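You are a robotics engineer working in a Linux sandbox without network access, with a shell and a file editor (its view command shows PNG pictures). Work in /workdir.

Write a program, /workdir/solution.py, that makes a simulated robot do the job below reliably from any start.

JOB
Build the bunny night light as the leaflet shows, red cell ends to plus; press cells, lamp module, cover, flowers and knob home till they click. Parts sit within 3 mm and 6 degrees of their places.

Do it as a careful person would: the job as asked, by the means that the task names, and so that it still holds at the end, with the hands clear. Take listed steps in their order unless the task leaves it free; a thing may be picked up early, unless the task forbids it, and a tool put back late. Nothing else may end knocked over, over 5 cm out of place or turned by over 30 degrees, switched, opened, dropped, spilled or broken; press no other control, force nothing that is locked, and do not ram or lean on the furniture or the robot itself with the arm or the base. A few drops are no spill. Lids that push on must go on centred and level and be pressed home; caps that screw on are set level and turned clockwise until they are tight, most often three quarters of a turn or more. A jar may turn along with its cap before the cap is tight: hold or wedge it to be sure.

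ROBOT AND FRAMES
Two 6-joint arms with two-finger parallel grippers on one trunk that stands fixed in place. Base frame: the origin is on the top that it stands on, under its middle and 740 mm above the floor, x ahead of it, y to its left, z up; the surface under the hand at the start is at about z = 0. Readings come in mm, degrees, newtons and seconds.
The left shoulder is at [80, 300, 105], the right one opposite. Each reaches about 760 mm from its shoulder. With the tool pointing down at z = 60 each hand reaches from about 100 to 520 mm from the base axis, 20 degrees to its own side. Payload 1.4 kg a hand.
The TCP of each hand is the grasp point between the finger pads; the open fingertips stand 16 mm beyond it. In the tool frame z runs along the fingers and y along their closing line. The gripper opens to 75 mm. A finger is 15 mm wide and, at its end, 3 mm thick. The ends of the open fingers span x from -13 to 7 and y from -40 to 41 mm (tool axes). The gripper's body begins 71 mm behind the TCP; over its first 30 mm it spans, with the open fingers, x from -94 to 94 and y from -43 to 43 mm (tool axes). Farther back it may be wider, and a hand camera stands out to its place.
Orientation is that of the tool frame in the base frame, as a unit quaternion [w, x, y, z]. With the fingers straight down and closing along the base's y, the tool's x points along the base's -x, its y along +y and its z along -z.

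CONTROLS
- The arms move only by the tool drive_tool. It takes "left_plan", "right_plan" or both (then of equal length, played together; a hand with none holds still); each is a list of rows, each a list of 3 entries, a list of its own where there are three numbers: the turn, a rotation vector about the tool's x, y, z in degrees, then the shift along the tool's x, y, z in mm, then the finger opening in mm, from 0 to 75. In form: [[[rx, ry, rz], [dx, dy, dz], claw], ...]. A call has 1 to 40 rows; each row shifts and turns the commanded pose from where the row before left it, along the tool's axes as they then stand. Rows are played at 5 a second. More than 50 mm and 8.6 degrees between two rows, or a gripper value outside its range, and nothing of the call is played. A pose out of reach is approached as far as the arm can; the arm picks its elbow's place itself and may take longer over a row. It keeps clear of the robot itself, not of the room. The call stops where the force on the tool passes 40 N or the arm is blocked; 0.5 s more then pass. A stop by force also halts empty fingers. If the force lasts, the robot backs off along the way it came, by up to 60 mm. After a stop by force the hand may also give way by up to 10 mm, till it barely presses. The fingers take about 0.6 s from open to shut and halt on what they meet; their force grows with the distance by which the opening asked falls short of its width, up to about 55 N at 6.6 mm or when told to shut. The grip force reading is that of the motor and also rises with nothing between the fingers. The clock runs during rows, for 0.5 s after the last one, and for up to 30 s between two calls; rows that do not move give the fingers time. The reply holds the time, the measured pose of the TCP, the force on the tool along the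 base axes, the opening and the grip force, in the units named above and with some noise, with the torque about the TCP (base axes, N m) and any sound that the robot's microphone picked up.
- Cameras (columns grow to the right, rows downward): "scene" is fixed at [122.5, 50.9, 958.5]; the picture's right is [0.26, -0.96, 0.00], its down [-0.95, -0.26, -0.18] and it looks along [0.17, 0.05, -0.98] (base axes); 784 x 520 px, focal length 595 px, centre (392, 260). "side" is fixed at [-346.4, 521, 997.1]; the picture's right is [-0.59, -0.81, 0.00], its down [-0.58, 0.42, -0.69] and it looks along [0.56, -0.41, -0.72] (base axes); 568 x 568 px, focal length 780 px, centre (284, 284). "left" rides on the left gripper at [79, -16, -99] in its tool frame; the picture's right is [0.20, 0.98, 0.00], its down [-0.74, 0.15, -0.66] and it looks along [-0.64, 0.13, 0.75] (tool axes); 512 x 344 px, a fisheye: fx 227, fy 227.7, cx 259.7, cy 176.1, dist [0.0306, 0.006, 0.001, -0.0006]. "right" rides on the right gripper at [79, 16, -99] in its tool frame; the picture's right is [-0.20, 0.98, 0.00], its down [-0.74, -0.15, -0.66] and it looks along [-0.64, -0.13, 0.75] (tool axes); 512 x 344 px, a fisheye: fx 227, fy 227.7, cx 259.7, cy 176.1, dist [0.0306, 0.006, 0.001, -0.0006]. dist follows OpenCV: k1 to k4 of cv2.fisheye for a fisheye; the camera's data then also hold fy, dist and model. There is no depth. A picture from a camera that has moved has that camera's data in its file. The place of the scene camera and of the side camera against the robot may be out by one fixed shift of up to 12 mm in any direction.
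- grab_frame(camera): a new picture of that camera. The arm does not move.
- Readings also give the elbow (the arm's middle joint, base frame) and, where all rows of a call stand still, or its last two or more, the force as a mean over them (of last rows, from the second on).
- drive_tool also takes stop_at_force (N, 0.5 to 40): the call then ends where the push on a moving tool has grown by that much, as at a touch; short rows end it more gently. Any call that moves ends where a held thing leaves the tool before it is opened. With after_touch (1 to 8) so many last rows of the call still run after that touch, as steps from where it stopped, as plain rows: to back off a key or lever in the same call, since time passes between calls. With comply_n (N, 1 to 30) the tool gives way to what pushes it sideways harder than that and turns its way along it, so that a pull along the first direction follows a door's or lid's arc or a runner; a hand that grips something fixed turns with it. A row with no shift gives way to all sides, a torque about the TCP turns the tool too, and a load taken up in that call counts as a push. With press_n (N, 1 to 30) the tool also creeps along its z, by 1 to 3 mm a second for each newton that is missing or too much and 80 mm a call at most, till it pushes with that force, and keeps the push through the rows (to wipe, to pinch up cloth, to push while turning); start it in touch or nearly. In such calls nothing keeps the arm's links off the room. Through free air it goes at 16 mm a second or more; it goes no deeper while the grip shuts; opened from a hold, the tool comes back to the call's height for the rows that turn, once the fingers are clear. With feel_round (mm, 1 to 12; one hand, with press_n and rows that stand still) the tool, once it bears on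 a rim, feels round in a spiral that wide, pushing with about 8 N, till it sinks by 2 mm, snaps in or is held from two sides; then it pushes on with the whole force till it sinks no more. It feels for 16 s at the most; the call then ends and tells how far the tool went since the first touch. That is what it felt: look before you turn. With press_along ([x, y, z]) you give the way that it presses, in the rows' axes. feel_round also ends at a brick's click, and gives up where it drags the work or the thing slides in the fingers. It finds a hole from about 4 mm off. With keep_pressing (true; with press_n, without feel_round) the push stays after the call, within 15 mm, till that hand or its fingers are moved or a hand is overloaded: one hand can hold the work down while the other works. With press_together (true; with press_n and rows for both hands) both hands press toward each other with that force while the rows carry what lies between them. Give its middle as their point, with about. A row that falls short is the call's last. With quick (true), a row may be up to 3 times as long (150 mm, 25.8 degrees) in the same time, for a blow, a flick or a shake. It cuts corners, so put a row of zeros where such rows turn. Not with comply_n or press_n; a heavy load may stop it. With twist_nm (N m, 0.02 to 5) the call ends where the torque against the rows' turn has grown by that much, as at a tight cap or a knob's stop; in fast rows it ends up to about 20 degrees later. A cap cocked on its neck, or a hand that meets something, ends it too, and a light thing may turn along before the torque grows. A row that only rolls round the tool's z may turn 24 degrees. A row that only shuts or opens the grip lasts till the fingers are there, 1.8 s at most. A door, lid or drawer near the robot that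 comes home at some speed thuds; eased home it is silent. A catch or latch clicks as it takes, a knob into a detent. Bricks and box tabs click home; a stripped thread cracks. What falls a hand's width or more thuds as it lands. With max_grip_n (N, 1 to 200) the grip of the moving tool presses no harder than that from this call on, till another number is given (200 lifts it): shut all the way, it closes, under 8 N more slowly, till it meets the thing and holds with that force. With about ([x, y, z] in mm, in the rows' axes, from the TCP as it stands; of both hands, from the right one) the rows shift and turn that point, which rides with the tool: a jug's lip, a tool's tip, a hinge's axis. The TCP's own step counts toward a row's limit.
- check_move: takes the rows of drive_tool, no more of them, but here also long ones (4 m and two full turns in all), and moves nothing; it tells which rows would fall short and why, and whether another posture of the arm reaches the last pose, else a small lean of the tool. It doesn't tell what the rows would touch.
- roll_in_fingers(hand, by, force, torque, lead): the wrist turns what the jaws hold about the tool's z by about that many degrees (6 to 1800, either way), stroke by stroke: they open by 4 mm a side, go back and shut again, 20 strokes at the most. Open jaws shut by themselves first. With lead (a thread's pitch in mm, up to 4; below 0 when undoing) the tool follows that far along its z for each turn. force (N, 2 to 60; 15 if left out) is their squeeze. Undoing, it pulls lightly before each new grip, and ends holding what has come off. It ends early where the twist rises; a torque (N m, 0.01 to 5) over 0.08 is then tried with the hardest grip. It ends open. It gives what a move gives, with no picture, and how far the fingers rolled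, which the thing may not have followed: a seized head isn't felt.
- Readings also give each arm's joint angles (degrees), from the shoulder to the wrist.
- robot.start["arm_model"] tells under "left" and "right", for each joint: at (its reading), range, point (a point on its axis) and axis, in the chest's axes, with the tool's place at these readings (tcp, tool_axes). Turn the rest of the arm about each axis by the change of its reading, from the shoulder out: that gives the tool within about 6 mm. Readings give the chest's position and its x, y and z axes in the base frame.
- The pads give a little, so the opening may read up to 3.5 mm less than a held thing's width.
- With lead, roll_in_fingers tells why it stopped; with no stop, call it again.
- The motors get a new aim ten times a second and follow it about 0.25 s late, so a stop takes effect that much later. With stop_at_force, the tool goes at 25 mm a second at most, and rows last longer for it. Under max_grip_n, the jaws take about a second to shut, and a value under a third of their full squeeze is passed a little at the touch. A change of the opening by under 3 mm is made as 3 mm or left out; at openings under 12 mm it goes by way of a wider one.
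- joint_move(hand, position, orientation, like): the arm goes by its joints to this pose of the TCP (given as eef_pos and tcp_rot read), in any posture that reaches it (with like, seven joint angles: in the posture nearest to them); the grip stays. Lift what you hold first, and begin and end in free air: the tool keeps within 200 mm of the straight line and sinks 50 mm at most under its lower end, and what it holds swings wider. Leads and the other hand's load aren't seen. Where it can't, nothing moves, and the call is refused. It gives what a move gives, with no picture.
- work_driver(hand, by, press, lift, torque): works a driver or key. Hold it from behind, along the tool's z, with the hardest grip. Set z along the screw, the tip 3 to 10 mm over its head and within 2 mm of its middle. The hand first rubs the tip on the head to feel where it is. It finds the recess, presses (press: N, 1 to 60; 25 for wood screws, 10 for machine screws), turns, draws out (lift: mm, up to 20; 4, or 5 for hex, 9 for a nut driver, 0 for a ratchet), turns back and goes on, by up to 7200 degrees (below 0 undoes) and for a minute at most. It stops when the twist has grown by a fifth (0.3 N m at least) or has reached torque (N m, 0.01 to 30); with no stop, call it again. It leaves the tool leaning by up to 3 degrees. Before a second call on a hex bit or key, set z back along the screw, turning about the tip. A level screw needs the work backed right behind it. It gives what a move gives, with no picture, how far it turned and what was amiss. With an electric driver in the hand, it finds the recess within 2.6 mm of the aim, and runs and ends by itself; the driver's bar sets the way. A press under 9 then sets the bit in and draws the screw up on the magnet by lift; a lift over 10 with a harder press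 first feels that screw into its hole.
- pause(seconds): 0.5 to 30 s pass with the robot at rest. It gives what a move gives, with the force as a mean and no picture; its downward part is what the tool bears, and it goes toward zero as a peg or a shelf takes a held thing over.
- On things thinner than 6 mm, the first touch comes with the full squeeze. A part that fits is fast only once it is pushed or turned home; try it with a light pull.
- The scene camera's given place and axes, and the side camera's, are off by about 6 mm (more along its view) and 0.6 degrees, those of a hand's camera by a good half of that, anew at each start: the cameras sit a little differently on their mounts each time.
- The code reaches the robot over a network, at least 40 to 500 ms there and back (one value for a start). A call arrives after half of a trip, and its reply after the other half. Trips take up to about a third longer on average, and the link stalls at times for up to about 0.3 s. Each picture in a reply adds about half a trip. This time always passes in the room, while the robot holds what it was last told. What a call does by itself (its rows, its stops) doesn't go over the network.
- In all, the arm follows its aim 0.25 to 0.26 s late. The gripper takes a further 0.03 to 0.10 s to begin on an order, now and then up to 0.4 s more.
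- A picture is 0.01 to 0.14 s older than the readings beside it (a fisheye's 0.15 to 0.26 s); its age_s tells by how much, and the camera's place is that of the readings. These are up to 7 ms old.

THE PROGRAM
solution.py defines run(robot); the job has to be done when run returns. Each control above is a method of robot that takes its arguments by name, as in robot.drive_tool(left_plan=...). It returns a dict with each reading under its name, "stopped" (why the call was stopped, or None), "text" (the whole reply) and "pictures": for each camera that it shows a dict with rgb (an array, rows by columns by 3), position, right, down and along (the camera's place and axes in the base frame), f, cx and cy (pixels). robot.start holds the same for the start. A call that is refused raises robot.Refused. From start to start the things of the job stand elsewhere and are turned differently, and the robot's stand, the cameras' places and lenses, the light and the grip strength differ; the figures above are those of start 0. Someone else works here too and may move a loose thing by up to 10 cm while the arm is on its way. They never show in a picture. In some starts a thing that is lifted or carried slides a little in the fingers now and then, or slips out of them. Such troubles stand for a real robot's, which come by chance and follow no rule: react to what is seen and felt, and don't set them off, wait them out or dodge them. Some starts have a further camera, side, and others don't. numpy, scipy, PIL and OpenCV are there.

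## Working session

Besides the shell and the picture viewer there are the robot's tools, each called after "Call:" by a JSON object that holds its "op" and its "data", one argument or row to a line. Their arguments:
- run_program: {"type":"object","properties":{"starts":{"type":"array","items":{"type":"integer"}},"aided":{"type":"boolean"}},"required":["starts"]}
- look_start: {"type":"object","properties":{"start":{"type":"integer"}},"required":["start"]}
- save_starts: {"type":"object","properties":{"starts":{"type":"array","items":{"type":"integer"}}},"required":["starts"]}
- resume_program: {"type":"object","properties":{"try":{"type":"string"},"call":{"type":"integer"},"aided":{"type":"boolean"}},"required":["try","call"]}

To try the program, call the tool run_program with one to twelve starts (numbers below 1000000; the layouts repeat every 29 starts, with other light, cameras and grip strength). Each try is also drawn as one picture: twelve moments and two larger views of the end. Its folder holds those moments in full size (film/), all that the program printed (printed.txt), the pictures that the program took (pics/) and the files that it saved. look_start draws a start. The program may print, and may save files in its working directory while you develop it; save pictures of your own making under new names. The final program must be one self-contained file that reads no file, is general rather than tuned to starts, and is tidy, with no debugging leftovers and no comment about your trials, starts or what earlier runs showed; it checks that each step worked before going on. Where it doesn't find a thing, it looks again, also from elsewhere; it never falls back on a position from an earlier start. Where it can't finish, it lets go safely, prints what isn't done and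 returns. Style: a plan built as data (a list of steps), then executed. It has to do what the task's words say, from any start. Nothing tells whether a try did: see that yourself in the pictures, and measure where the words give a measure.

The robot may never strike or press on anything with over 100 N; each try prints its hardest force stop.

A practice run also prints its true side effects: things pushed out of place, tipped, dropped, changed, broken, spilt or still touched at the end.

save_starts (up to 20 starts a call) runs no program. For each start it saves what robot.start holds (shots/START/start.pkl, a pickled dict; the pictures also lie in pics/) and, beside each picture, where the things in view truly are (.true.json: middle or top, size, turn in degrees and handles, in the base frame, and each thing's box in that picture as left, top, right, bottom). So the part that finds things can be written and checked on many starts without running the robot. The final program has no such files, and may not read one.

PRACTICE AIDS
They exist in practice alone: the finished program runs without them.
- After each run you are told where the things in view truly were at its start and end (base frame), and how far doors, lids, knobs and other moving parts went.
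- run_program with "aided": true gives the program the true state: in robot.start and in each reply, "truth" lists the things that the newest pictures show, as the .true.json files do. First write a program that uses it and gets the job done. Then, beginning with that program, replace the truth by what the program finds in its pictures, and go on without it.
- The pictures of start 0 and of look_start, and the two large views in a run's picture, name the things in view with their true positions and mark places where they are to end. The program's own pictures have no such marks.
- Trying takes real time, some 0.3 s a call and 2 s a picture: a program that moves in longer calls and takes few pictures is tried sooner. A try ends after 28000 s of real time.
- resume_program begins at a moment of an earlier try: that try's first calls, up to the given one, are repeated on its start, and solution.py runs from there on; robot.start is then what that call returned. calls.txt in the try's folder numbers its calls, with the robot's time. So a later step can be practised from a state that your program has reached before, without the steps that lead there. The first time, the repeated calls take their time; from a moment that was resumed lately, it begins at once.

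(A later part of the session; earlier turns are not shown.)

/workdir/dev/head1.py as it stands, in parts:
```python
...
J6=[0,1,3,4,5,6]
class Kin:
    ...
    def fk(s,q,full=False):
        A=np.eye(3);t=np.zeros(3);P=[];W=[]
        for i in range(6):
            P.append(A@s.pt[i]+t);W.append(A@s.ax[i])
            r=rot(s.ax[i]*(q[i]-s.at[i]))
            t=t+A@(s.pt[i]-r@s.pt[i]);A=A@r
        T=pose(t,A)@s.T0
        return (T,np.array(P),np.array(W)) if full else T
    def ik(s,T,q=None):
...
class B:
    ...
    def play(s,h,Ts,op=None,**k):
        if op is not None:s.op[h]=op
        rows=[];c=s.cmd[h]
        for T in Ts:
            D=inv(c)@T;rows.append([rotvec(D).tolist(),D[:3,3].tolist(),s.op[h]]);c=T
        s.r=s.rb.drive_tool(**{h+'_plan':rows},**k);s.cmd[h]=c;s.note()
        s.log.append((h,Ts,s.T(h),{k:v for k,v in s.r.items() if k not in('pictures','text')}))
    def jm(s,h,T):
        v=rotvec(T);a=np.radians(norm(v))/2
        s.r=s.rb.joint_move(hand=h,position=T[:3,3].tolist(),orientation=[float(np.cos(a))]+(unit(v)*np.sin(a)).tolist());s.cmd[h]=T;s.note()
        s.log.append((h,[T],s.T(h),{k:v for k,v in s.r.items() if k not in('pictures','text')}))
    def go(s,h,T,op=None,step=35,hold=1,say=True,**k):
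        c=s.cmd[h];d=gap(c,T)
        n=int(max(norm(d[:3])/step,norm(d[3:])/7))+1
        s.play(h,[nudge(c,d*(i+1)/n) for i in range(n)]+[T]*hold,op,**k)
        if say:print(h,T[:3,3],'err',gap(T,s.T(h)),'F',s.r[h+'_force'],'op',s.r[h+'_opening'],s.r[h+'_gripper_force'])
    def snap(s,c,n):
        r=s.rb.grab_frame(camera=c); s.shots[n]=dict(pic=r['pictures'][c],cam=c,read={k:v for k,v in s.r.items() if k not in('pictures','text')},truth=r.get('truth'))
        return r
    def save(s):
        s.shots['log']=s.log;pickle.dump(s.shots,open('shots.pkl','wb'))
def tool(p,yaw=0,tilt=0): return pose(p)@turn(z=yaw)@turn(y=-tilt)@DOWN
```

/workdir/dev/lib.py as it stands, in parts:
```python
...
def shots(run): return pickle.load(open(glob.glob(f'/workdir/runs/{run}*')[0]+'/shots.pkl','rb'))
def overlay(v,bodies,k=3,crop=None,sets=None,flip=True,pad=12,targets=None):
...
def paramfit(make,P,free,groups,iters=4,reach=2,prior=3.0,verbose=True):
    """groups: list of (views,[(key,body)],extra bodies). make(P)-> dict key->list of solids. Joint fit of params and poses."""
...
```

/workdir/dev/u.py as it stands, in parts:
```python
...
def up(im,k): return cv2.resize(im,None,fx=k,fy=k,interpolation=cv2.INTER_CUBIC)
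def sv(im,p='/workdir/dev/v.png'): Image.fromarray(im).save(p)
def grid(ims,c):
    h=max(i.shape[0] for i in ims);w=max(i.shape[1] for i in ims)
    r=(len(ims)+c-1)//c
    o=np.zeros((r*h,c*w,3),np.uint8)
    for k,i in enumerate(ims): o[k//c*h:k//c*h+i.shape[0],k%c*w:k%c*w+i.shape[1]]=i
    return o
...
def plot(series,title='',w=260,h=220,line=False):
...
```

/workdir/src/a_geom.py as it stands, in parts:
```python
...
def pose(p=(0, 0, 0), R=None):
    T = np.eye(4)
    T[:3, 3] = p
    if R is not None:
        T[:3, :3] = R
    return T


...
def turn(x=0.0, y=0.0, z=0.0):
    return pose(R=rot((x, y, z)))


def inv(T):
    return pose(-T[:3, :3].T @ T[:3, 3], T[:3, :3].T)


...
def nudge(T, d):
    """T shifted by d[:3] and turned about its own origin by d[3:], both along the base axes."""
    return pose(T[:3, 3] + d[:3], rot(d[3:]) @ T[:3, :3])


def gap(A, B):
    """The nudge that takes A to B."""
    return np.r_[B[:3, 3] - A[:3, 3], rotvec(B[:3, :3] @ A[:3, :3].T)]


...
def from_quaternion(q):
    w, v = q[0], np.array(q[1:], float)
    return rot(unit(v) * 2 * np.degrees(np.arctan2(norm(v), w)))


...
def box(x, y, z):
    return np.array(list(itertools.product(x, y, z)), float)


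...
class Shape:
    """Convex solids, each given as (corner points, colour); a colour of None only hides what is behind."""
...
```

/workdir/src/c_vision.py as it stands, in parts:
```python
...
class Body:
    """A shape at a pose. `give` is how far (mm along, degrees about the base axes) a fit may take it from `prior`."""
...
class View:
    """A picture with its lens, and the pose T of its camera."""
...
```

View /workdir/dev/v.png

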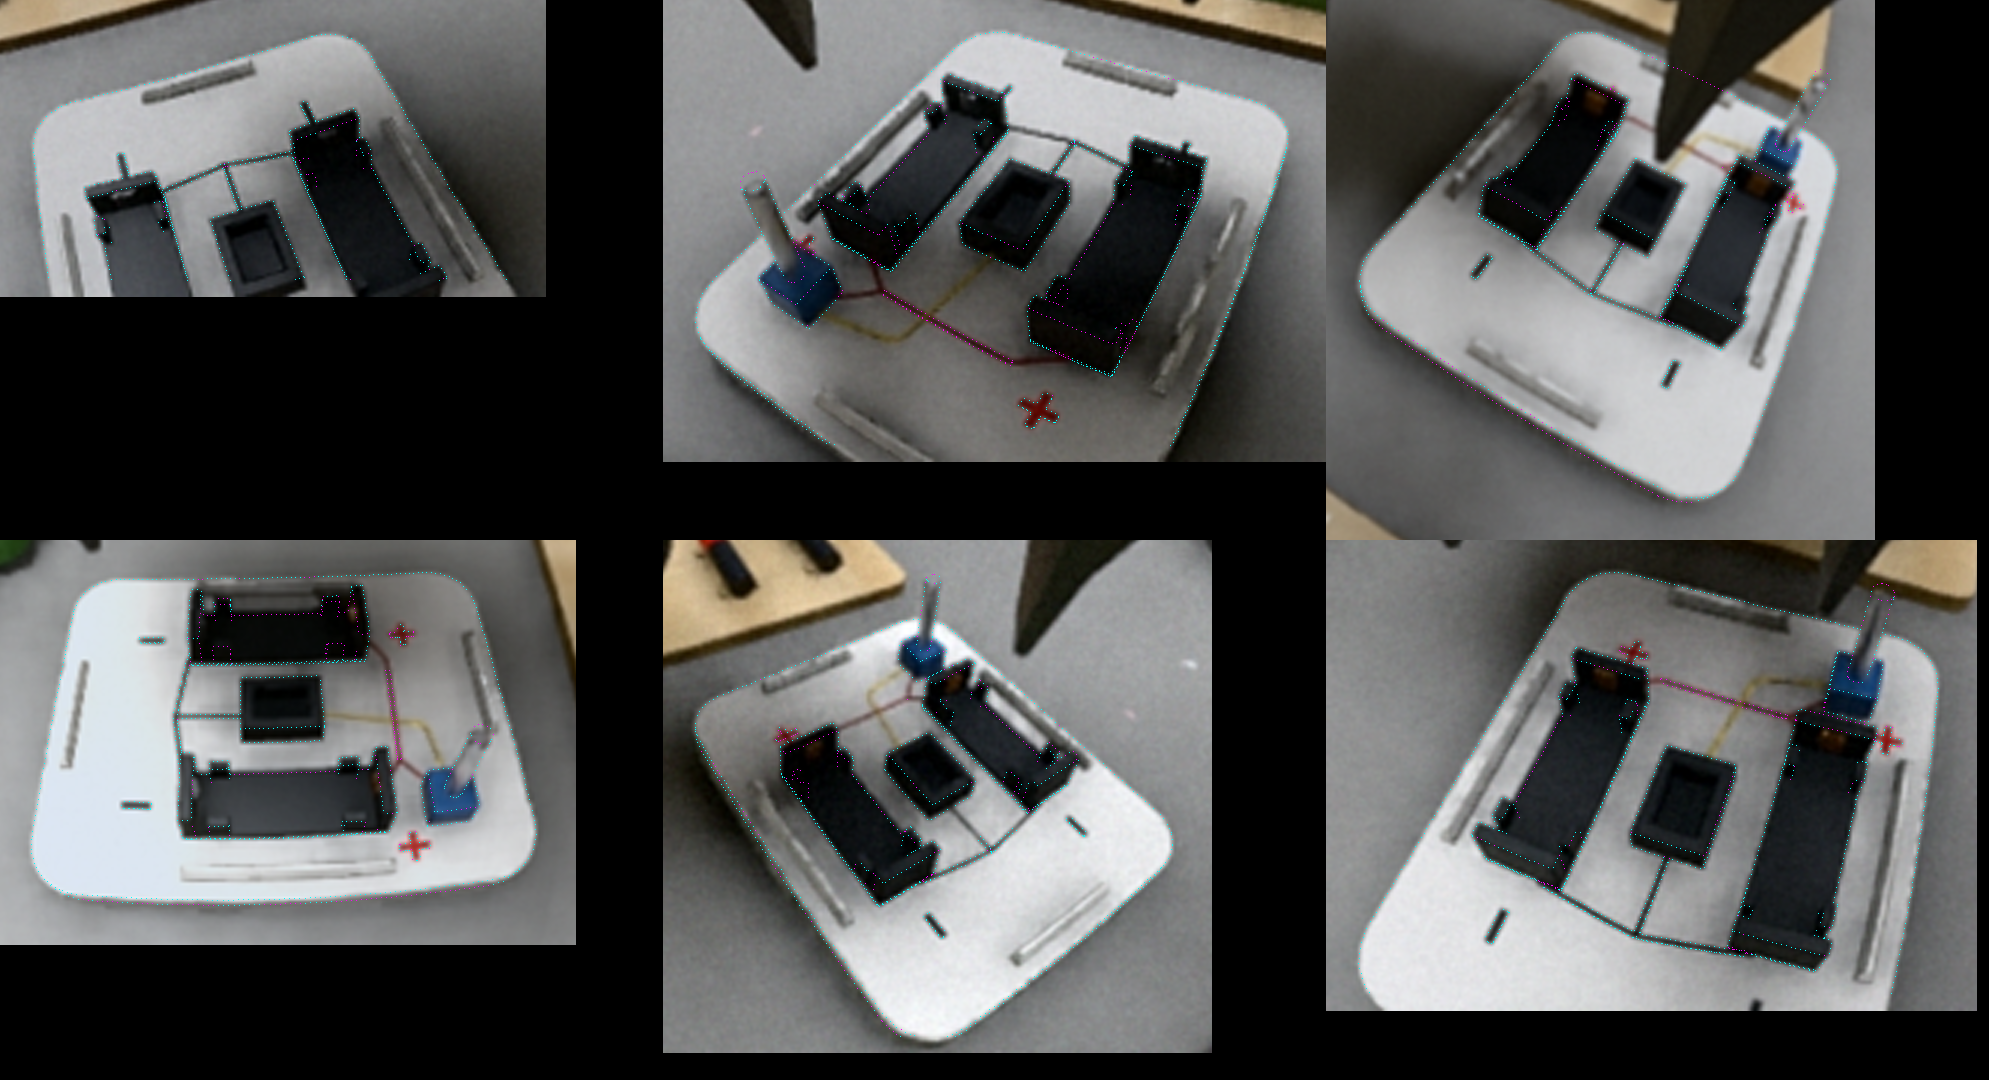

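```bash
cd /workdir/dev; cat > cal.py <<'E'
from base3 import *
from scipy.optimize import least_squares
P,Ts=pickle.load(open('base3.pkl','rb'))
for run in('005_start0','005_start9'):
  S=shots(run)
  for h in('right','left'):
    k=Kin(S['start'],h);D=[]
    for (r,n),T in Ts.items():
        if r!=run or n[0]!=h[0]:continue
        s=S[n];v=View(s['pic']);rd=s['read'];Tt=pose(rd[h+'_eef_pos'],from_quaternion(rd[h+'_tcp_rot']))
        q=k.ik(Tt,np.array(rd[h+'_joint angles'])[J6]);D.append((n,q,inv(Tt)@v.given,T,v.given,Tt))
    M=D[0][2];M=nudge(M,np.mean([gap(M,d[2]) for d in D],0))
    print(run,h,'mount',M[:3,3],np.std([gap(M,d[2]) for d in D],0))
    def res(x,show=False):
        o=[]
        for n,q,_,T,_,_ in D:
            A=k.fk(q+x[:6]);o.append(gap(nudge(pose(),x[12:18])@A,T@inv(nudge(M,x[6:12]))))
        o=np.array(o)
        if show:return o
        return np.r_[(o*[1,1,1,3,3,3]).ravel(),x[:6]/3,x[6:9]/3,x[9:12]/.5,x[12:15]/2,x[15:18]/.5]
    e0=res(np.zeros(18),1)
    x=least_squares(res,np.zeros(18)).x;e=res(x,1)
    print('raw mean',e0.mean(0),'sd',e0.std(0));print('x',x,'\nres sd',e.std(0))
    if run=='005_start0' and h=='right':
        for d,a,b in zip(D,e0,e):print(d[0],d[1].round(0),a.round(1),b.round(1))
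E
python3 cal.py
```

```text
005_start0 right mount [  79.77   16.01 -100.23] [0.2  0.17 0.16 0.04 0.05 0.04]
raw mean [-0.24  3.55 -2.77  0.88 -1.11 -1.26] sd [1.3  2.07 0.6  0.24 0.38 0.18]
x [ 0.42  0.03  0.68 -1.65 -0.06  1.09 -1.46 -2.03  2.34  0.18 -0.38  0.14 -1.41  0.07 -1.36 -0.1  -0.51 -0.45] 
res sd [0.83 0.84 0.32 0.14 0.2  0.18]
r0 [46. 24. 72. 83. 92. 67.] [ 0.2 -0.  -3.2  0.5 -1.7 -1.6] [ 0.7 -0.7  0.5  0.1 -0.3 -0.3]
r0_0 [47. 24. 73. 82. 92. 67.] [ 0.2  0.  -3.6  0.4 -1.7 -1.4] [ 0.7 -0.7  0.2  0.  -0.3 -0.2]
r0_1 [46. 26. 69. 87. 92. 67.] [-0.8  1.5 -3.6  0.4 -1.7 -1.2] [-0.3  0.8  0.3  0.1 -0.3  0. ]
r1 [ 51.  33.  57.  72.  80. -29.] [ 0.9  3.8 -1.8  1.3 -1.1 -1.4] [ 0.7 -1.9 -0.   0.2 -0.2 -0.2]
r2 [ 51.  19.  89.  69.  71. -80.] [-2.3  5.6 -2.5  0.7 -0.7 -1.5] [ 0.2 -0.2  0.4 -0.1 -0.  -0.2]
r3 [56. 27. 70. 70. 90.  2.] [ 1.   4.  -3.1  1.1 -1.2 -1.4] [ 0.5 -0.3 -0.1  0.  -0.1 -0.1]
r4 [55. 30. 64. 76. 98. 42.] [-0.6  2.9 -3.1  1.  -1.3 -1. ] [-1.1  0.5 -0.   0.1  0.   0.3]
r4_0 [54. 31. 61. 78. 98. 42.] [-0.8  3.2 -3.3  0.9 -1.4 -1.1] [-1.3  0.9 -0.2  0.  -0.   0.2]
r4_1 [54. 31. 62. 78. 98. 43.] [ 0.6  2.7 -3.   0.8 -1.4 -1.1] [ 0.1  0.4  0.2 -0.   0.   0.1]
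r5 [ 56.  14.  95.  58. 101.  40.] [ 2.1  1.2 -3.2  1.  -0.8 -1.1] [ 1.7 -0.6 -0.4  0.1  0.5  0.2]
r6 [ 46.  26.  75.  67.  71. -61.] [-1.7  6.3 -2.1  1.  -0.5 -1.1] [-0.8  0.5 -0.2  0.1  0.2  0.1]
r7 [ 60.  29.  63.  78. 106.  60.] [ 0.9  1.7 -3.3  0.9 -1.  -1.4] [ 1.  -0.4 -0.4 -0.1  0.3 -0.1]
r8 [55. 20. 82. 64. 90. -2.] [-0.5  5.2 -2.5  0.9 -1.  -1. ] [-0.9  1.   0.5 -0.2  0.1  0.3]
r8_0 [54. 20. 82. 64. 89. -3.] [-0.2  5.2 -2.4  0.8 -1.1 -1.1] [-0.7  1.   0.6 -0.3  0.   0.2]
r8_1 [55. 19. 83. 64. 90. -3.] [ 1.   4.4 -2.5  1.  -0.8 -1.2] [ 0.6  0.1  0.4 -0.1  0.3  0. ]
r9 [ 57.  22.  84.  58.  72. -48.] [-0.7  5.2 -2.1  1.1 -0.8 -1.4] [ 0.9 -0.8  0.2  0.1 -0.3 -0.2]
r10 [51. 38. 59. 70. 91.  6.] [-0.1  4.3 -2.7  1.2 -1.5 -1. ] [-1.2  0.6 -0.3  0.1 -0.3  0.2]
r11 [50. 33. 60. 79. 97. 46.] [-0.3  2.8 -3.5  0.6 -1.3 -1.1] [-0.9  1.  -0.5 -0.1  0.1  0.1]
r12 [ 50.  30.  72.  75.  70. -82.] [-3.1  7.2 -3.   0.7 -0.6 -1.3] [-0.8  1.2 -0.3 -0.1  0.  -0.1]
r12_0 [ 49.  30.  73.  75.  69. -82.] [-3.   6.8 -2.8  0.8 -0.6 -1.4] [-0.8  1.  -0.2  0.   0.  -0.1]
r12_1 [ 49.  30.  70.  77.  69. -82.] [-1.4  5.7 -2.7  0.8 -0.6 -1.6] [ 0.8 -0.3 -0.2  0.  -0.  -0.4]
r13 [50. 36. 50. 85. 92. 12.] [ 1.1  3.  -3.3  1.2 -1.6 -1.5] [ 0.  -0.8 -0.3  0.3 -0.3 -0.2]
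r14 [ 53.  21.  85.  51. 106.  33.] [ 0.9  0.7 -1.3  1.  -1.4 -1.1] [ 0.2 -1.2 -0.1 -0.2 -0.1  0.1]
r15 [ 59.  15.  92.  48. 105.  28.] [ 0.8  1.8 -1.7  1.1 -1.  -1.2] [ 0.4 -0.9 -0.3 -0.2  0.1 -0. ]
005_start0 left mount [  79.38  -17.67 -100.04] [0.21 0.16 0.16 0.05 0.04 0.05]
raw mean [ 3.73 16.45 -2.05  2.67  3.09 -0.9 ] sd [2.71 2.02 2.15 0.48 0.34 0.24]
x [-2.16  0.06  1.53  2.46 -0.64 -1.37  2.23  2.37 -3.68  0.58 -0.04 -0.13  5.94  2.91 -0.04  0.33 -0.31 -1.66] 
res sd [0.66 0.71 0.62 0.14 0.31 0.18]
005_start9 right mount [  79.79   15.95 -100.25] [0.19 0.19 0.12 0.06 0.05 0.05]
raw mean [ 0.9  -3.34 -6.58 -1.95  0.13  4.36] sd [1.36 1.44 1.06 0.9  0.58 0.23]
x [-0.66  0.64  0.17  1.07 -0.09 -4.08  1.98  3.43  1.58 -0.13 -0.08 -0.3   2.57 -0.65 -1.34 -0.22 -0.42  0.77] 
res sd [1.07 0.79 0.4  0.18 0.4  0.17]
005_start9 left mount [  79.3   -17.65 -100.01] [0.23 0.11 0.18 0.05 0.05 0.04]
raw mean [ 0.29 -4.6  -0.46  1.61 -3.35 -1.98] sd [1.27 1.67 1.39 0.4  0.41 0.48]
x [ 1.28  0.5   0.3  -1.77  2.27 -1.7  -0.41  0.28 -0.72 -0.28  0.04  0.03 -2.08 -2.12 -2.2   0.37 -0.81  0.52] 
res sd [0.72 0.82 0.41 0.18 0.18 0.22]
```

```bash
cd /workdir; cat src/a_geom.py dev/head1.py > solution.py; cat >> solution.py <<'E'
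def run(robot):
    b=B(robot);rng=np.random.default_rng(1)
    h='right';k=b.k[h]
    T0=tool([300,-60,100],40,10)
    b.jm(h,tool([380,-280,120],0,5))
    b.go(h,T0,say=False)
    q=k.ik(T0,b.q(h));sg=np.array([1,1,-1,1,1,1])
    for a in list(np.arange(0,2.5,.1))+list(np.arange(2.5,-1,-.1)):
        b.play(h,[k.fk(q+a*sg)])
    for i in range(3): b.play(h,[b.cmd[h]]*5)
    b.go(h,tool([310,-10,120],90,30),say=False)
    for o in (75,60,45,30,15,0):
        b.play(h,[b.cmd[h]]*4,o);b.snap(h,f'ownr{o}')
    b.go('left',tool([310,200,150],-50,30),say=False)
    for o in (75,60,45,30,15,0):
        b.play('left',[b.cmd['left']]*4,o);b.snap('left',f'ownl{o}')
    b.go('left',tool([320,130,150],-90,20),75,say=False)
    n=0
    for yaw,o in ((90,40),(45,40),(0,40),(0,0),(-45,0),(-45,40),(135,40)):
        b.go(h,tool([320,10,100],yaw,0),o,hold=3,say=False);b.snap('left',f'x{n}');n+=1
    b.save()
E
```

```text
(no output)
```

Call:
{"op": "run_program", "data": {
  "starts": [0]
}}

```text
start 0: the program ran to its end; ended at 98 s after 106 calls; force stops 0; side effects: none; picture: runs/006_start0/film.png
truly, at the start (base frame, mm): night light base middle [306.0, 31.0, 29.0], turned -91.0 degrees; yellow diffuser middle [384.0, -213.0, 27.0], turned -85.0 degrees; hollow bunny shade middle [217.0, 200.0, 47.0], turned -71.0 degrees; battery cell middle [298.0, -117.0, 16.0], turned -87.0 degrees; battery cell middle [343.0, -115.0, 16.0], turned -87.0 degrees; lamp module middle [319.0, -211.0, 25.0], turned -87.0 degrees; green lamp cover middle [381.0, 245.0, 32.0], turned -89.0 degrees; wooden dimmer knob middle [397.0, -147.0, 18.0], turned -87.0 degrees; pink flower peg middle [450.0, -103.0, 16.0], turned -87.0 degrees; pink flower peg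 middle [454.0, -158.0, 16.0], turned -87.0 degrees; pink flower peg middle [457.0, -213.0, 16.0], turned -87.0 degrees; night light cover board middle [331.0, 245.0, 5.0], turned -89.0 degrees; night light fittings board middle [376.0, -168.0, 6.0], turned -87.0 degrees; night light leaflet middle [609.0, 37.0, 133.0], turned -82.0 degrees
truly, at the end (base frame, mm): night light base middle [306.0, 31.0, 29.0], turned -91.0 degrees; yellow diffuser middle [384.0, -213.0, 27.0], turned -85.0 degrees; hollow bunny shade middle [217.0, 200.0, 47.0], turned -71.0 degrees; battery cell middle [298.0, -117.0, 16.0], turned -87.0 degrees; battery cell middle [343.0, -115.0, 16.0], turned -87.0 degrees; lamp module middle [319.0, -211.0, 25.0], turned -87.0 degrees; green lamp cover middle [381.0, 245.0, 32.0], turned -89.0 degrees; wooden dimmer knob middle [397.0, -147.0, 18.0], turned -87.0 degrees; pink flower peg middle [450.0, -103.0, 16.0], turned -87.0 degrees; pink flower peg middle [454.0, -158.0, 16.0], turned -87.0 degrees; pink flower peg middle [457.0, -213.0, 16.0], turned -87.0 degrees; night light cover board middle [331.0, 245.0, 5.0], turned -89.0 degrees; night light fittings board middle [376.0, -168.0, 6.0], turned -87.0 degrees; night light leaflet middle [609.0, 37.0, 133.0], turned -82.0 degrees
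  !! ['right hand out of reach, approached as far as the arm can: row 4 (row 4: the arm would meet the other arm; short by 6.0 mm and 6.0 degrees)'] None
  !! ['right hand out of reach, approached as far as the arm can: row 2 (row 2: the arm would meet the other arm; short by 1.0 mm and 6.0 degrees)'] None
  !! ['right hand out of reach, approached as far as the arm can: row 1 (row 1: the arm would meet the other arm; short by 0.0 mm and 6.0 degrees)'] None
  !! ['right hand out of reach, approached as far as the arm can: row 1 (row 1: the arm would meet the other arm; short by 0.0 mm and 6.0 degrees)'] None
  !! ['right hand out of reach, approached as far as the arm can: row 2 (row 2: the arm would meet the other arm; short by 0.0 mm and 7.0 degrees)'] None
```

```bash
cd /workdir/dev; cat > fr2.py <<'E'
from lib import *
S=shots('006');k=Kin(S['start'],'right');L=S['log'];D=[]
for h,Ts,T,r in L[2:65]:
    q0=np.array(r['right_joint angles'])[J6];q=k.ik(T,q0);c=k.ik(Ts[-1],q0);D.append(np.r_[c,q,q0])
D=np.array(D)
sv(grid([plot([(D[:,j]-D[0,j],D[:,6+j]-D[0,j]),(D[:,j]-D[0,j],D[:,12+j]-D[0,j])],f'j{j+1} meas vs cmd',400,260,True) for j in range(6)],3))
sv(grid([up(S[n]['pic']['rgb'][20:260,100:420][::-1,::-1],1.6) for n in('x0','x1','x2','x3','x4','x5','ownr75','ownr30','ownr0')],3),'v2.png')
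E
python3 fr2.py
```

```text
(no output)
```

View /workdir/dev/v.png

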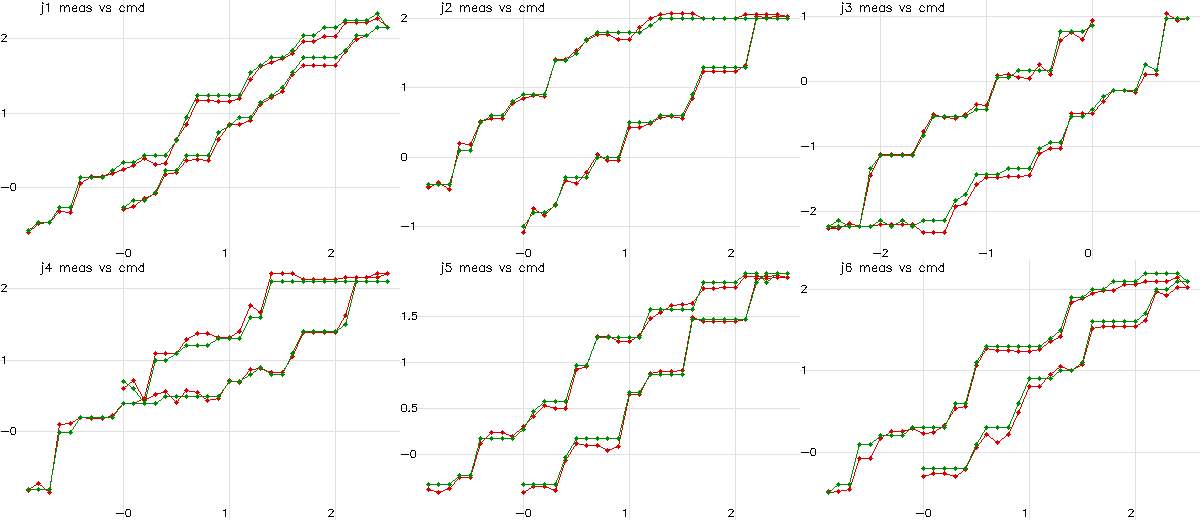

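View /workdir/dev/v2.png

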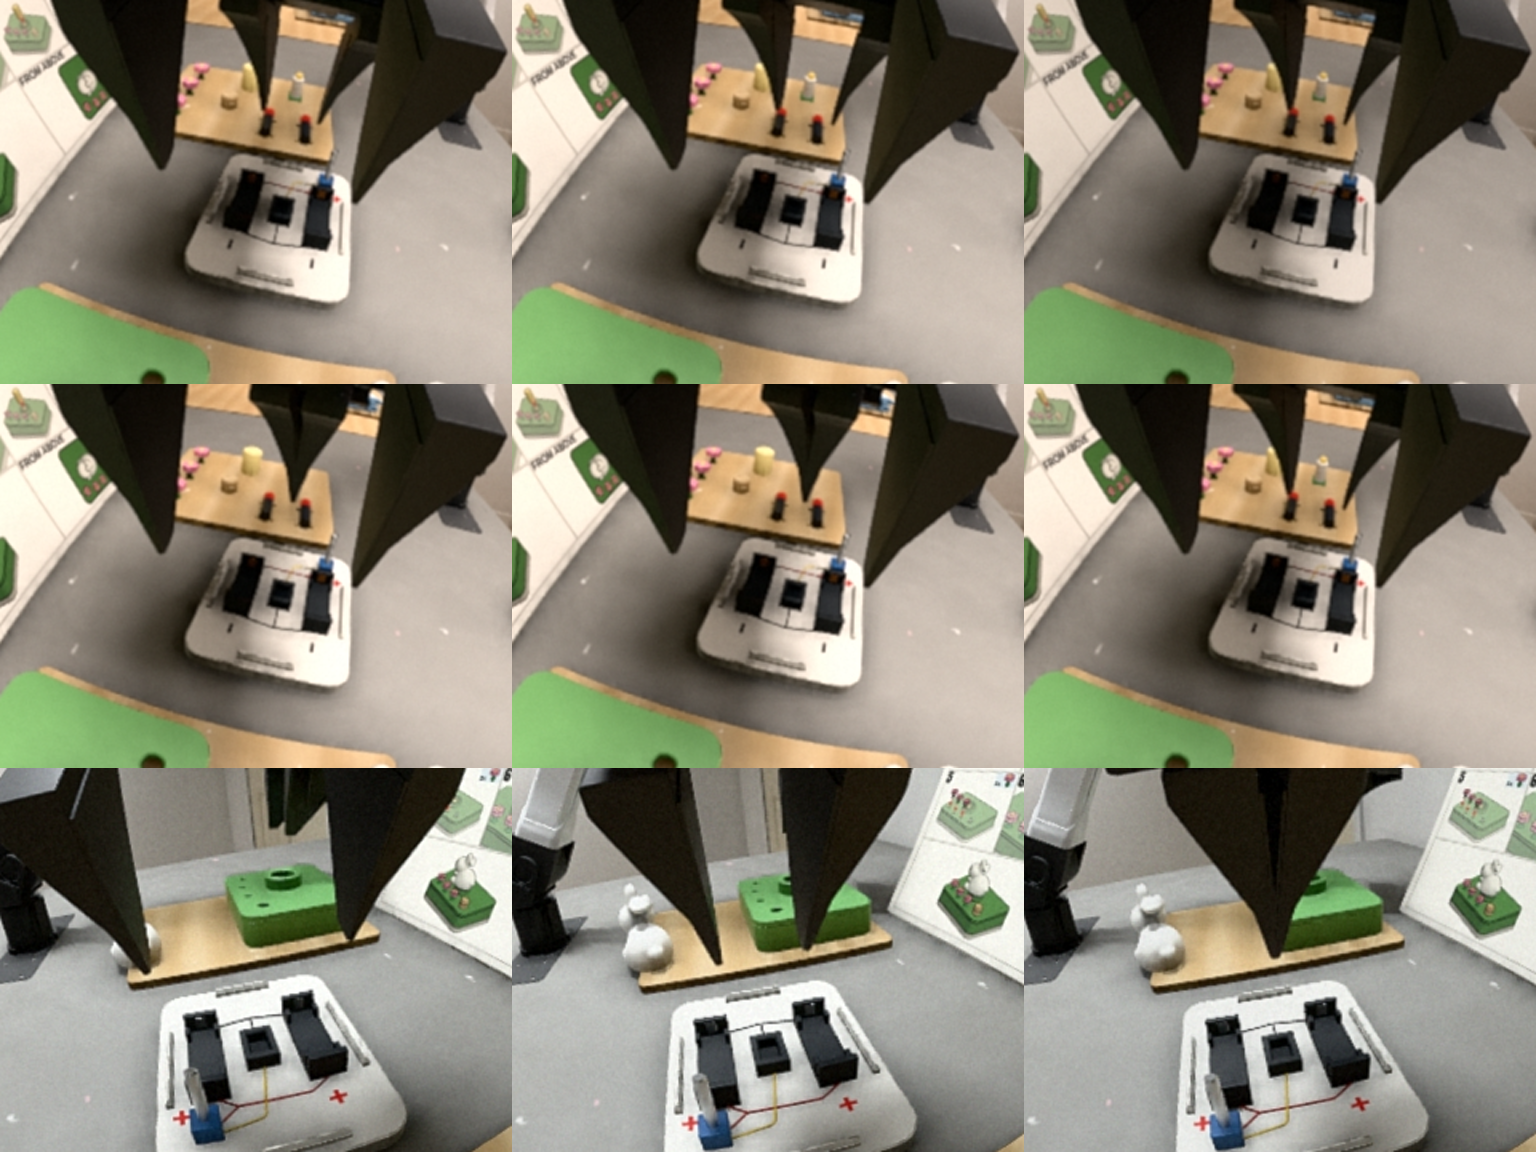

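```bash
cd /workdir; cat src/a_geom.py dev/head1.py > solution.py; cat >> solution.py <<'E'
def run(robot):
    b=B(robot);rng=np.random.default_rng(1)
    h='right';k=b.k[h]
    b.jm(h,tool([380,-280,120],0,5))
    b.go(h,tool([320,10,95],0,0),say=False)
    b.go('left',tool([320,175,140],-90,20),75,say=False)
    n=0
    for yaw,o in ((0,0),(0,40),(-40,0),(-40,40),(40,40),(40,0),(90,0),(90,40),(130,40)):
        b.go(h,tool([320,20,95],yaw,0),o,hold=4,say=False);b.snap('left',f'x{n}');b.snap('right',f'y{n}');n+=1
    b.go('left',tool([350,290,140],0,10),75,say=False)
    b.go(h,tool([180,-60,95],60,0),0,say=False)
    b.go(h,tool([180,-60,22],60,0),0,step=10,say=False)
    for z in (18,14,10,5,0,-5,-10,-15,-20,-25,-15,0,15,30):
        b.go(h,tool([180,-60,z],60,0),hold=4,say=False)
        print(z,b.T(h)[:3,3],b.r[h+'_mean force'],b.r[h+'_moment'])
    for i in range(2):
        b.play(h,[b.cmd[h]]*10,press_n=15);print(b.T(h)[:3,3],b.r[h+'_force'],b.r[h+'_moment'])
        b.play(h,[b.cmd[h]]*4);print(b.T(h)[:3,3],b.r[h+'_force'],b.r[h+'_moment'])
    b.go(h,tool([180,-60,50],60,0))
    b.go(h,tool([180,-60,-10],60,0),step=5,stop_at_force=5)
    b.play(h,[b.cmd[h]]*4);print(b.T(h)[:3,3],b.r[h+'_force'],b.r[h+'_moment'])
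    b.go(h,tool([180,-60,30],60,0))
    b.save()
E
```

```text
(no output)
```

Call:
{"op": "run_program", "data": {
  "starts": [0]
}}

```text
start 0: the program ran to its end; ended at 74 s after 55 calls; force stops 0; side effects: none; picture: runs/007_start0/film.png
truly, at the start (base frame, mm): night light base middle [306.0, 31.0, 29.0], turned -91.0 degrees; yellow diffuser middle [384.0, -213.0, 27.0], turned -85.0 degrees; hollow bunny shade middle [217.0, 200.0, 47.0], turned -71.0 degrees; battery cell middle [298.0, -117.0, 16.0], turned -87.0 degrees; battery cell middle [343.0, -115.0, 16.0], turned -87.0 degrees; lamp module middle [319.0, -211.0, 25.0], turned -87.0 degrees; green lamp cover middle [381.0, 245.0, 32.0], turned -89.0 degrees; wooden dimmer knob middle [397.0, -147.0, 18.0], turned -87.0 degrees; pink flower peg middle [450.0, -103.0, 16.0], turned -87.0 degrees; pink flower peg middle [454.0, -158.0, 16.0], turned -87.0 degrees; pink flower peg middle [457.0, -213.0, 16.0], turned -87.0 degrees; night light cover board middle [331.0, 245.0, 5.0], turned -89.0 degrees; night light fittings board middle [376.0, -168.0, 6.0], turned -87.0 degrees; night light leaflet middle [609.0, 37.0, 133.0], turned -82.0 degrees
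truly, at the end (base frame, mm): night light base middle [383.0, 58.0, 29.0], turned -72.0 degrees; yellow diffuser middle [384.0, -213.0, 27.0], turned -85.0 degrees; hollow bunny shade middle [217.0, 200.0, 47.0], turned -71.0 degrees; battery cell middle [298.0, -117.0, 16.0], turned -87.0 degrees; battery cell middle [343.0, -115.0, 16.0], turned -87.0 degrees; lamp module middle [319.0, -211.0, 25.0], turned -87.0 degrees; green lamp cover middle [381.0, 245.0, 32.0], turned -89.0 degrees; wooden dimmer knob middle [397.0, -147.0, 18.0], turned -87.0 degrees; pink flower peg middle [450.0, -103.0, 16.0], turned -87.0 degrees; pink flower peg middle [454.0, -158.0, 16.0], turned -87.0 degrees; pink flower peg middle [457.0, -213.0, 16.0], turned -87.0 degrees; night light cover board middle [331.0, 245.0, 5.0], turned -89.0 degrees; night light fittings board middle [376.0, -168.0, 6.0], turned -87.0 degrees; night light leaflet middle [609.0, 37.0, 133.0], turned -82.0 degrees
  !! ['right hand out of reach, approached as far as the arm can: row 3 (row 3: the arm would meet the other arm; short by 0.0 mm and 6.0 degrees)'] None
  !! ['right hand out of reach, approached as far as the arm can: row 1 (row 1: the arm would meet the other arm; short by 1.0 mm and 7.0 degrees)'] None
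  !! ['right hand out of reach, approached as far as the arm can: row 9 (row 9: joint 4 at its end (1 is at the shoulder); short by 16.0 mm and 6.0 degrees)'] None
18 [244.6 105.8  19.9] [0.66, 0.04, 1.66] [-0.02, 0.03, 0.0]
14 [244.4 105.9  19.8] [1.17, 0.62, 3.96] [-0.01, 0.0, -0.01]
10 [244.4 105.7  19.6] [1.73, 1.12, 6.17] [-0.06, 0.0, -0.01]
5 [244.1 105.8  19.4] [2.24, 1.06, 8.63] [-0.07, 0.04, 0.03]
0 [244.2 105.9  19.4] [2.01, 0.11, 10.7] [-0.03, 0.02, -0.01]
-5 [244.  105.8  19.2] [2.02, -0.43, 10.59] [-0.08, 0.07, -0.01]
-10 [244.  105.8  18.9] [1.81, -1.02, 12.7] [-0.07, 0.04, 0.02]
-15 [244.2 105.7  18.5] [2.09, -0.47, 14.3] [-0.05, 0.05, -0.01]
-20 [244.1 105.8  18.3] [1.85, -1.72, 15.96] [-0.07, 0.08, -0.02]
-25 [244.2 105.7  18. ] [1.8, -3.15, 17.14] [-0.05, 0.05, 0.0]
-15 [244.4 105.6  18.4] [0.6, -2.33, 12.61] [-0.07, 0.01, -0.01]
0 [244.7 105.5  19. ] [-1.59, -2.57, 4.06] [-0.04, 0.05, -0.02]
15 [243.8 103.5  21.4] [-1.01, -2.04, -0.29] [0.01, -0.02, 0.04]
30 [240.7 104.4  31.5] [-0.77, -1.78, -0.16] [0.05, 0.03, 0.01]
[241.3 106.   19. ] [2.4, 0.1, 12.1] [-0.05, 0.07, 0.02]
[241.3 106.   19.1] [1.8, -0.5, 11.2] [-0.02, 0.06, -0.03]
[241.2 106.   18.7] [2.1, -0.3, 13.7] [-0.06, 0.05, 0.02]
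[241.2 106.   18.7] [1.4, 0.5, 14.1] [-0.05, 0.06, 0.0]
right [180. -60.  50.] err [ 61.4 165.9 -30.6   1.9   0.8 -58.7] F [-0.4, -2.6, 2.4] op 0.0 42.1
  !! ["stopped in row 4 (right hand): the force on the tool changed by as much as was asked; the commanded pose now lies on the row's line, as far along as the tool got"] stopped in row 4 (right hand): the force on the tool changed by as much as was asked; the commanded pose now lies on the row's line, as far along as the tool got
right [180. -60. -10.] err [ 60.  162.2  31.9   0.8   1.  -58.7] F [-1.7, -2.3, 0.6] op 0.0 42.4
[241.2 104.4  22.5] [-0.4, -1.0, 0.1] [0.0, 0.03, 0.0]
right [180. -60.  30.] err [ 60.8 162.8  28.2   0.3   0.2 -58.5] F [-1.8, -0.9, -0.4] op 0.0 42.7
```

```bash
cd /workdir/dev; cat > t.py <<'E'
from lib import *
S=shots('007')
sv(grid([up(S[f'x{n}']['pic']['rgb'][80:240,190:350][::-1,::-1],2.5) for n in (0,1,2,3,4,5,6,7)],4))
E
python3 t.py
```

```text
(no output)
```

View /workdir/dev/v.png

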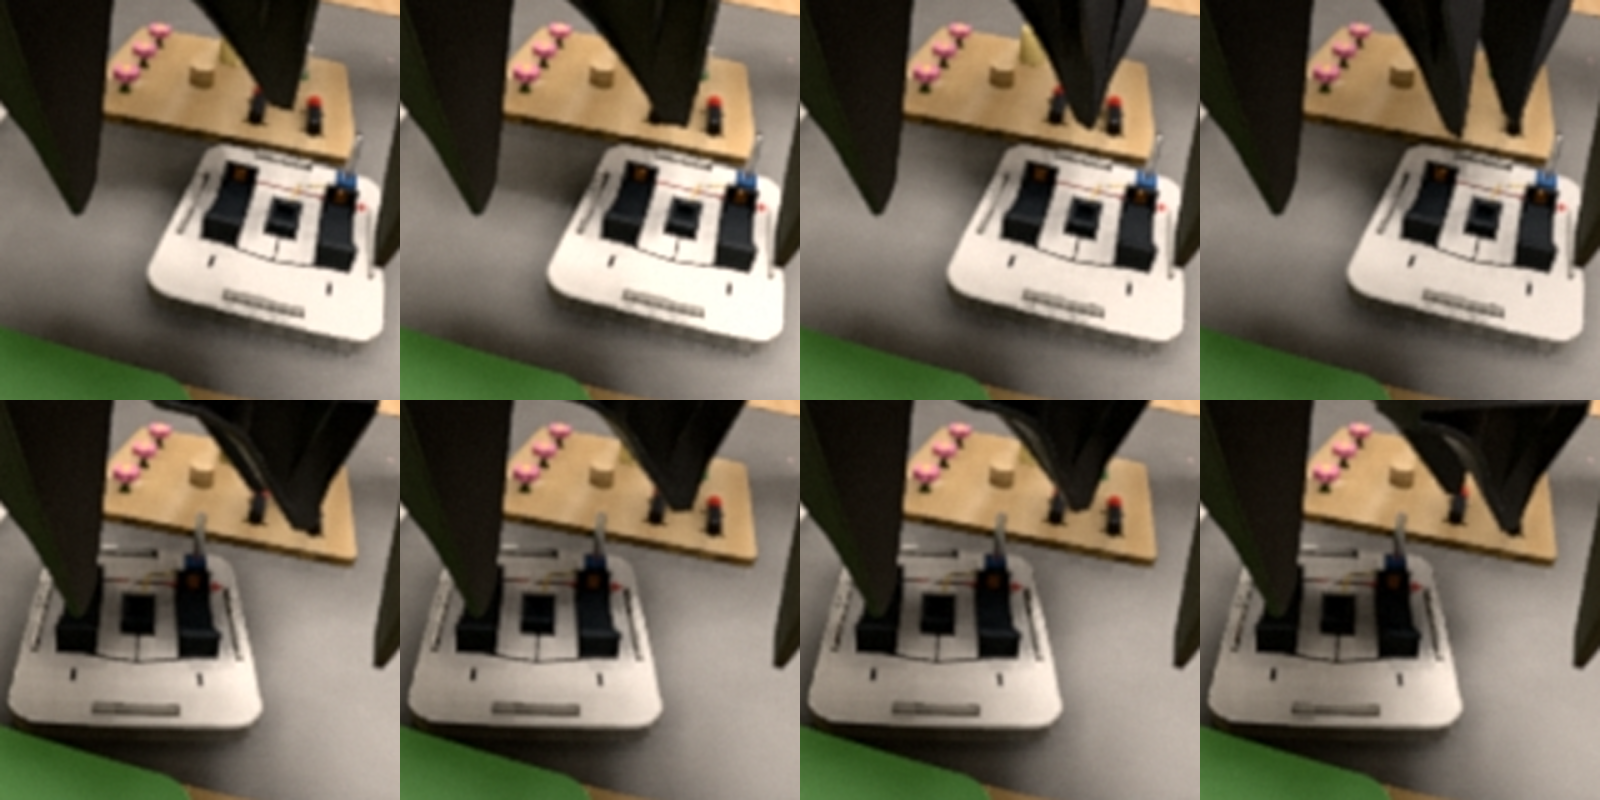

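```bash
cd /workdir/dev; cat > fing.py <<'E'
from lib import *
F=(34,34,34)
def finger(P,o):
    L=[(P['z0'],P['l0'],P['h0'],P['t0']),(2,P['l1'],P['h1'],P['t1']),(-18,P['l2'],P['h2'],P['t2']),(-45,P['l3'],P['h3'],P['t3'])]
    s=[]
    for sg in(-1,1):
        for a,b in zip(L,L[1:]):
            s.append((np.vstack([box((l,h),(sg*o/2,sg*(o/2+t)),(z,)) for z,l,h,t in(a,b)]),F))
    return s
P=dict(z0=16,l0=-5,h0=5,t0=1.5,l1=-13,h1=7,t1=5,l2=-25,h2=11,t2=12,l3=-35,h3=17,t3=25)
def toolview(pic,rd,h):
    v=View(pic,[2,2,2,.3,.3,.3]);Tt=pose(rd[h+'_eef_pos'],from_quaternion(rd[h+'_tcp_rot']))
    v.T=v.prior=DOWN@inv(Tt)@v.T;return v
DOWN=turn(y=180)
if __name__=='__main__':
    V=[]
    for s in range(0,29):
        d=pickle.load(open(f'../shots/{s}/start.pkl','rb'))
        for h in('left','right'):V.append((toolview(d['pictures'][h],d,h),75))
    S=shots('006')
    for h in('left','right'):
        for o in(60,45,30,15):
            s=S[f'own{h[0]}{o}'];V.append((toolview(s['pic'],s['read'],h),round(s['read'][h+'_opening'],1)))
    os_=sorted({o for v,o in V});print(os_)
    make=lambda P:{o:finger(P,o) for o in os_}
    G=[([v],[(o,Body(Shape(finger(P,o)),DOWN))],[]) for v,o in V]
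    for g in G:fit(g[0],[g[1][0][1]],(10,8,5))
    paramfit(make,P,[k for k in P if k!='z0'],G,iters=6,reach=5,verbose=False)
    paramfit(make,P,[k for k in P if k!='z0'],G,iters=6,reach=2)
    D=np.array([gap(v.prior,v.T) for v,o in V]);print(D[0:58:2].mean(0),D[0:58:2].std(0));print(D[1:58:2].mean(0),D[1:58:2].std(0));print(D[[0,58,59,60,61,1,62,63,64,65]])
    sv(grid([overlay(g[0][0],[g[1][0][1]],3,crop=(150,110,400,250)) for g in (G[2],G[5],G[60],G[65])],2))
    pickle.dump(P,open('fing.pkl','wb'))
E
time python3 fing.py
```

```text
[15.0, 29.9, 45.1, 60.1, 75]
l0=-0.46(0.30), h0=2.43(0.25), t0=6.00(0.11), l1=-13.90(0.26), h1=9.39(0.25), t1=3.30(0.06), l2=-27.69(0.26), h2=7.36(0.25), t2=8.52(0.06), l3=-43.36(0.26), h3=9.16(0.25), t3=26.83(0.04)
0 n 20847 mad 0.432 seen 0.443 step 0.4
1 n 20840 mad 0.417 seen 0.446 step 0.39
2 n 20889 mad 0.403 seen 0.451 step 0.39
3 n 20870 mad 0.395 seen 0.451 step 0.36
4 n 20839 mad 0.398 seen 0.45 step 0.38
5 n 20833 mad 0.401 seen 0.451 step 0.37
l0=1.06(0.32), h0=2.68(0.26), t0=5.52(0.15), l1=-13.22(0.27), h1=10.14(0.25), t1=2.70(0.06), l2=-26.48(0.26), h2=8.29(0.25), t2=7.63(0.07), l3=-44.69(0.26), h3=6.95(0.25), t3=27.28(0.05)
[-0.73  1.32  1.78 -0.32 -0.05  0.37] [3.16 1.36 2.9  0.13 0.11 0.09]
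[ 0.37  0.17 -0.05  0.35 -0.03 -0.25] [3.06 1.67 3.69 0.15 0.08 0.09]
[[-2.48  1.86  5.44 -0.22 -0.15  0.32]
 [-2.31  2.01  4.6  -0.22 -0.1   0.34]
 [-1.94  1.77  4.56 -0.02 -0.09  0.15]
 [ 0.4   2.81 -0.54  0.03  0.02  0.08]
 [ 0.3   2.61  0.53  0.19  0.01 -0.2 ]
 [ 1.8  -2.72  0.62  0.13 -0.06 -0.27]
 [ 1.99 -2.83  0.02  0.16 -0.02 -0.3 ]
 [ 2.3  -2.81  0.23  0.28 -0.05 -0.31]
 [ 1.94 -1.78 -1.96 -0.01  0.03 -0.67]
 [ 1.96 -1.81  4.51 -0.34 -0.19  0.21]]
real	0m11.057s
user	0m10.911s
sys	0m0.245s
```

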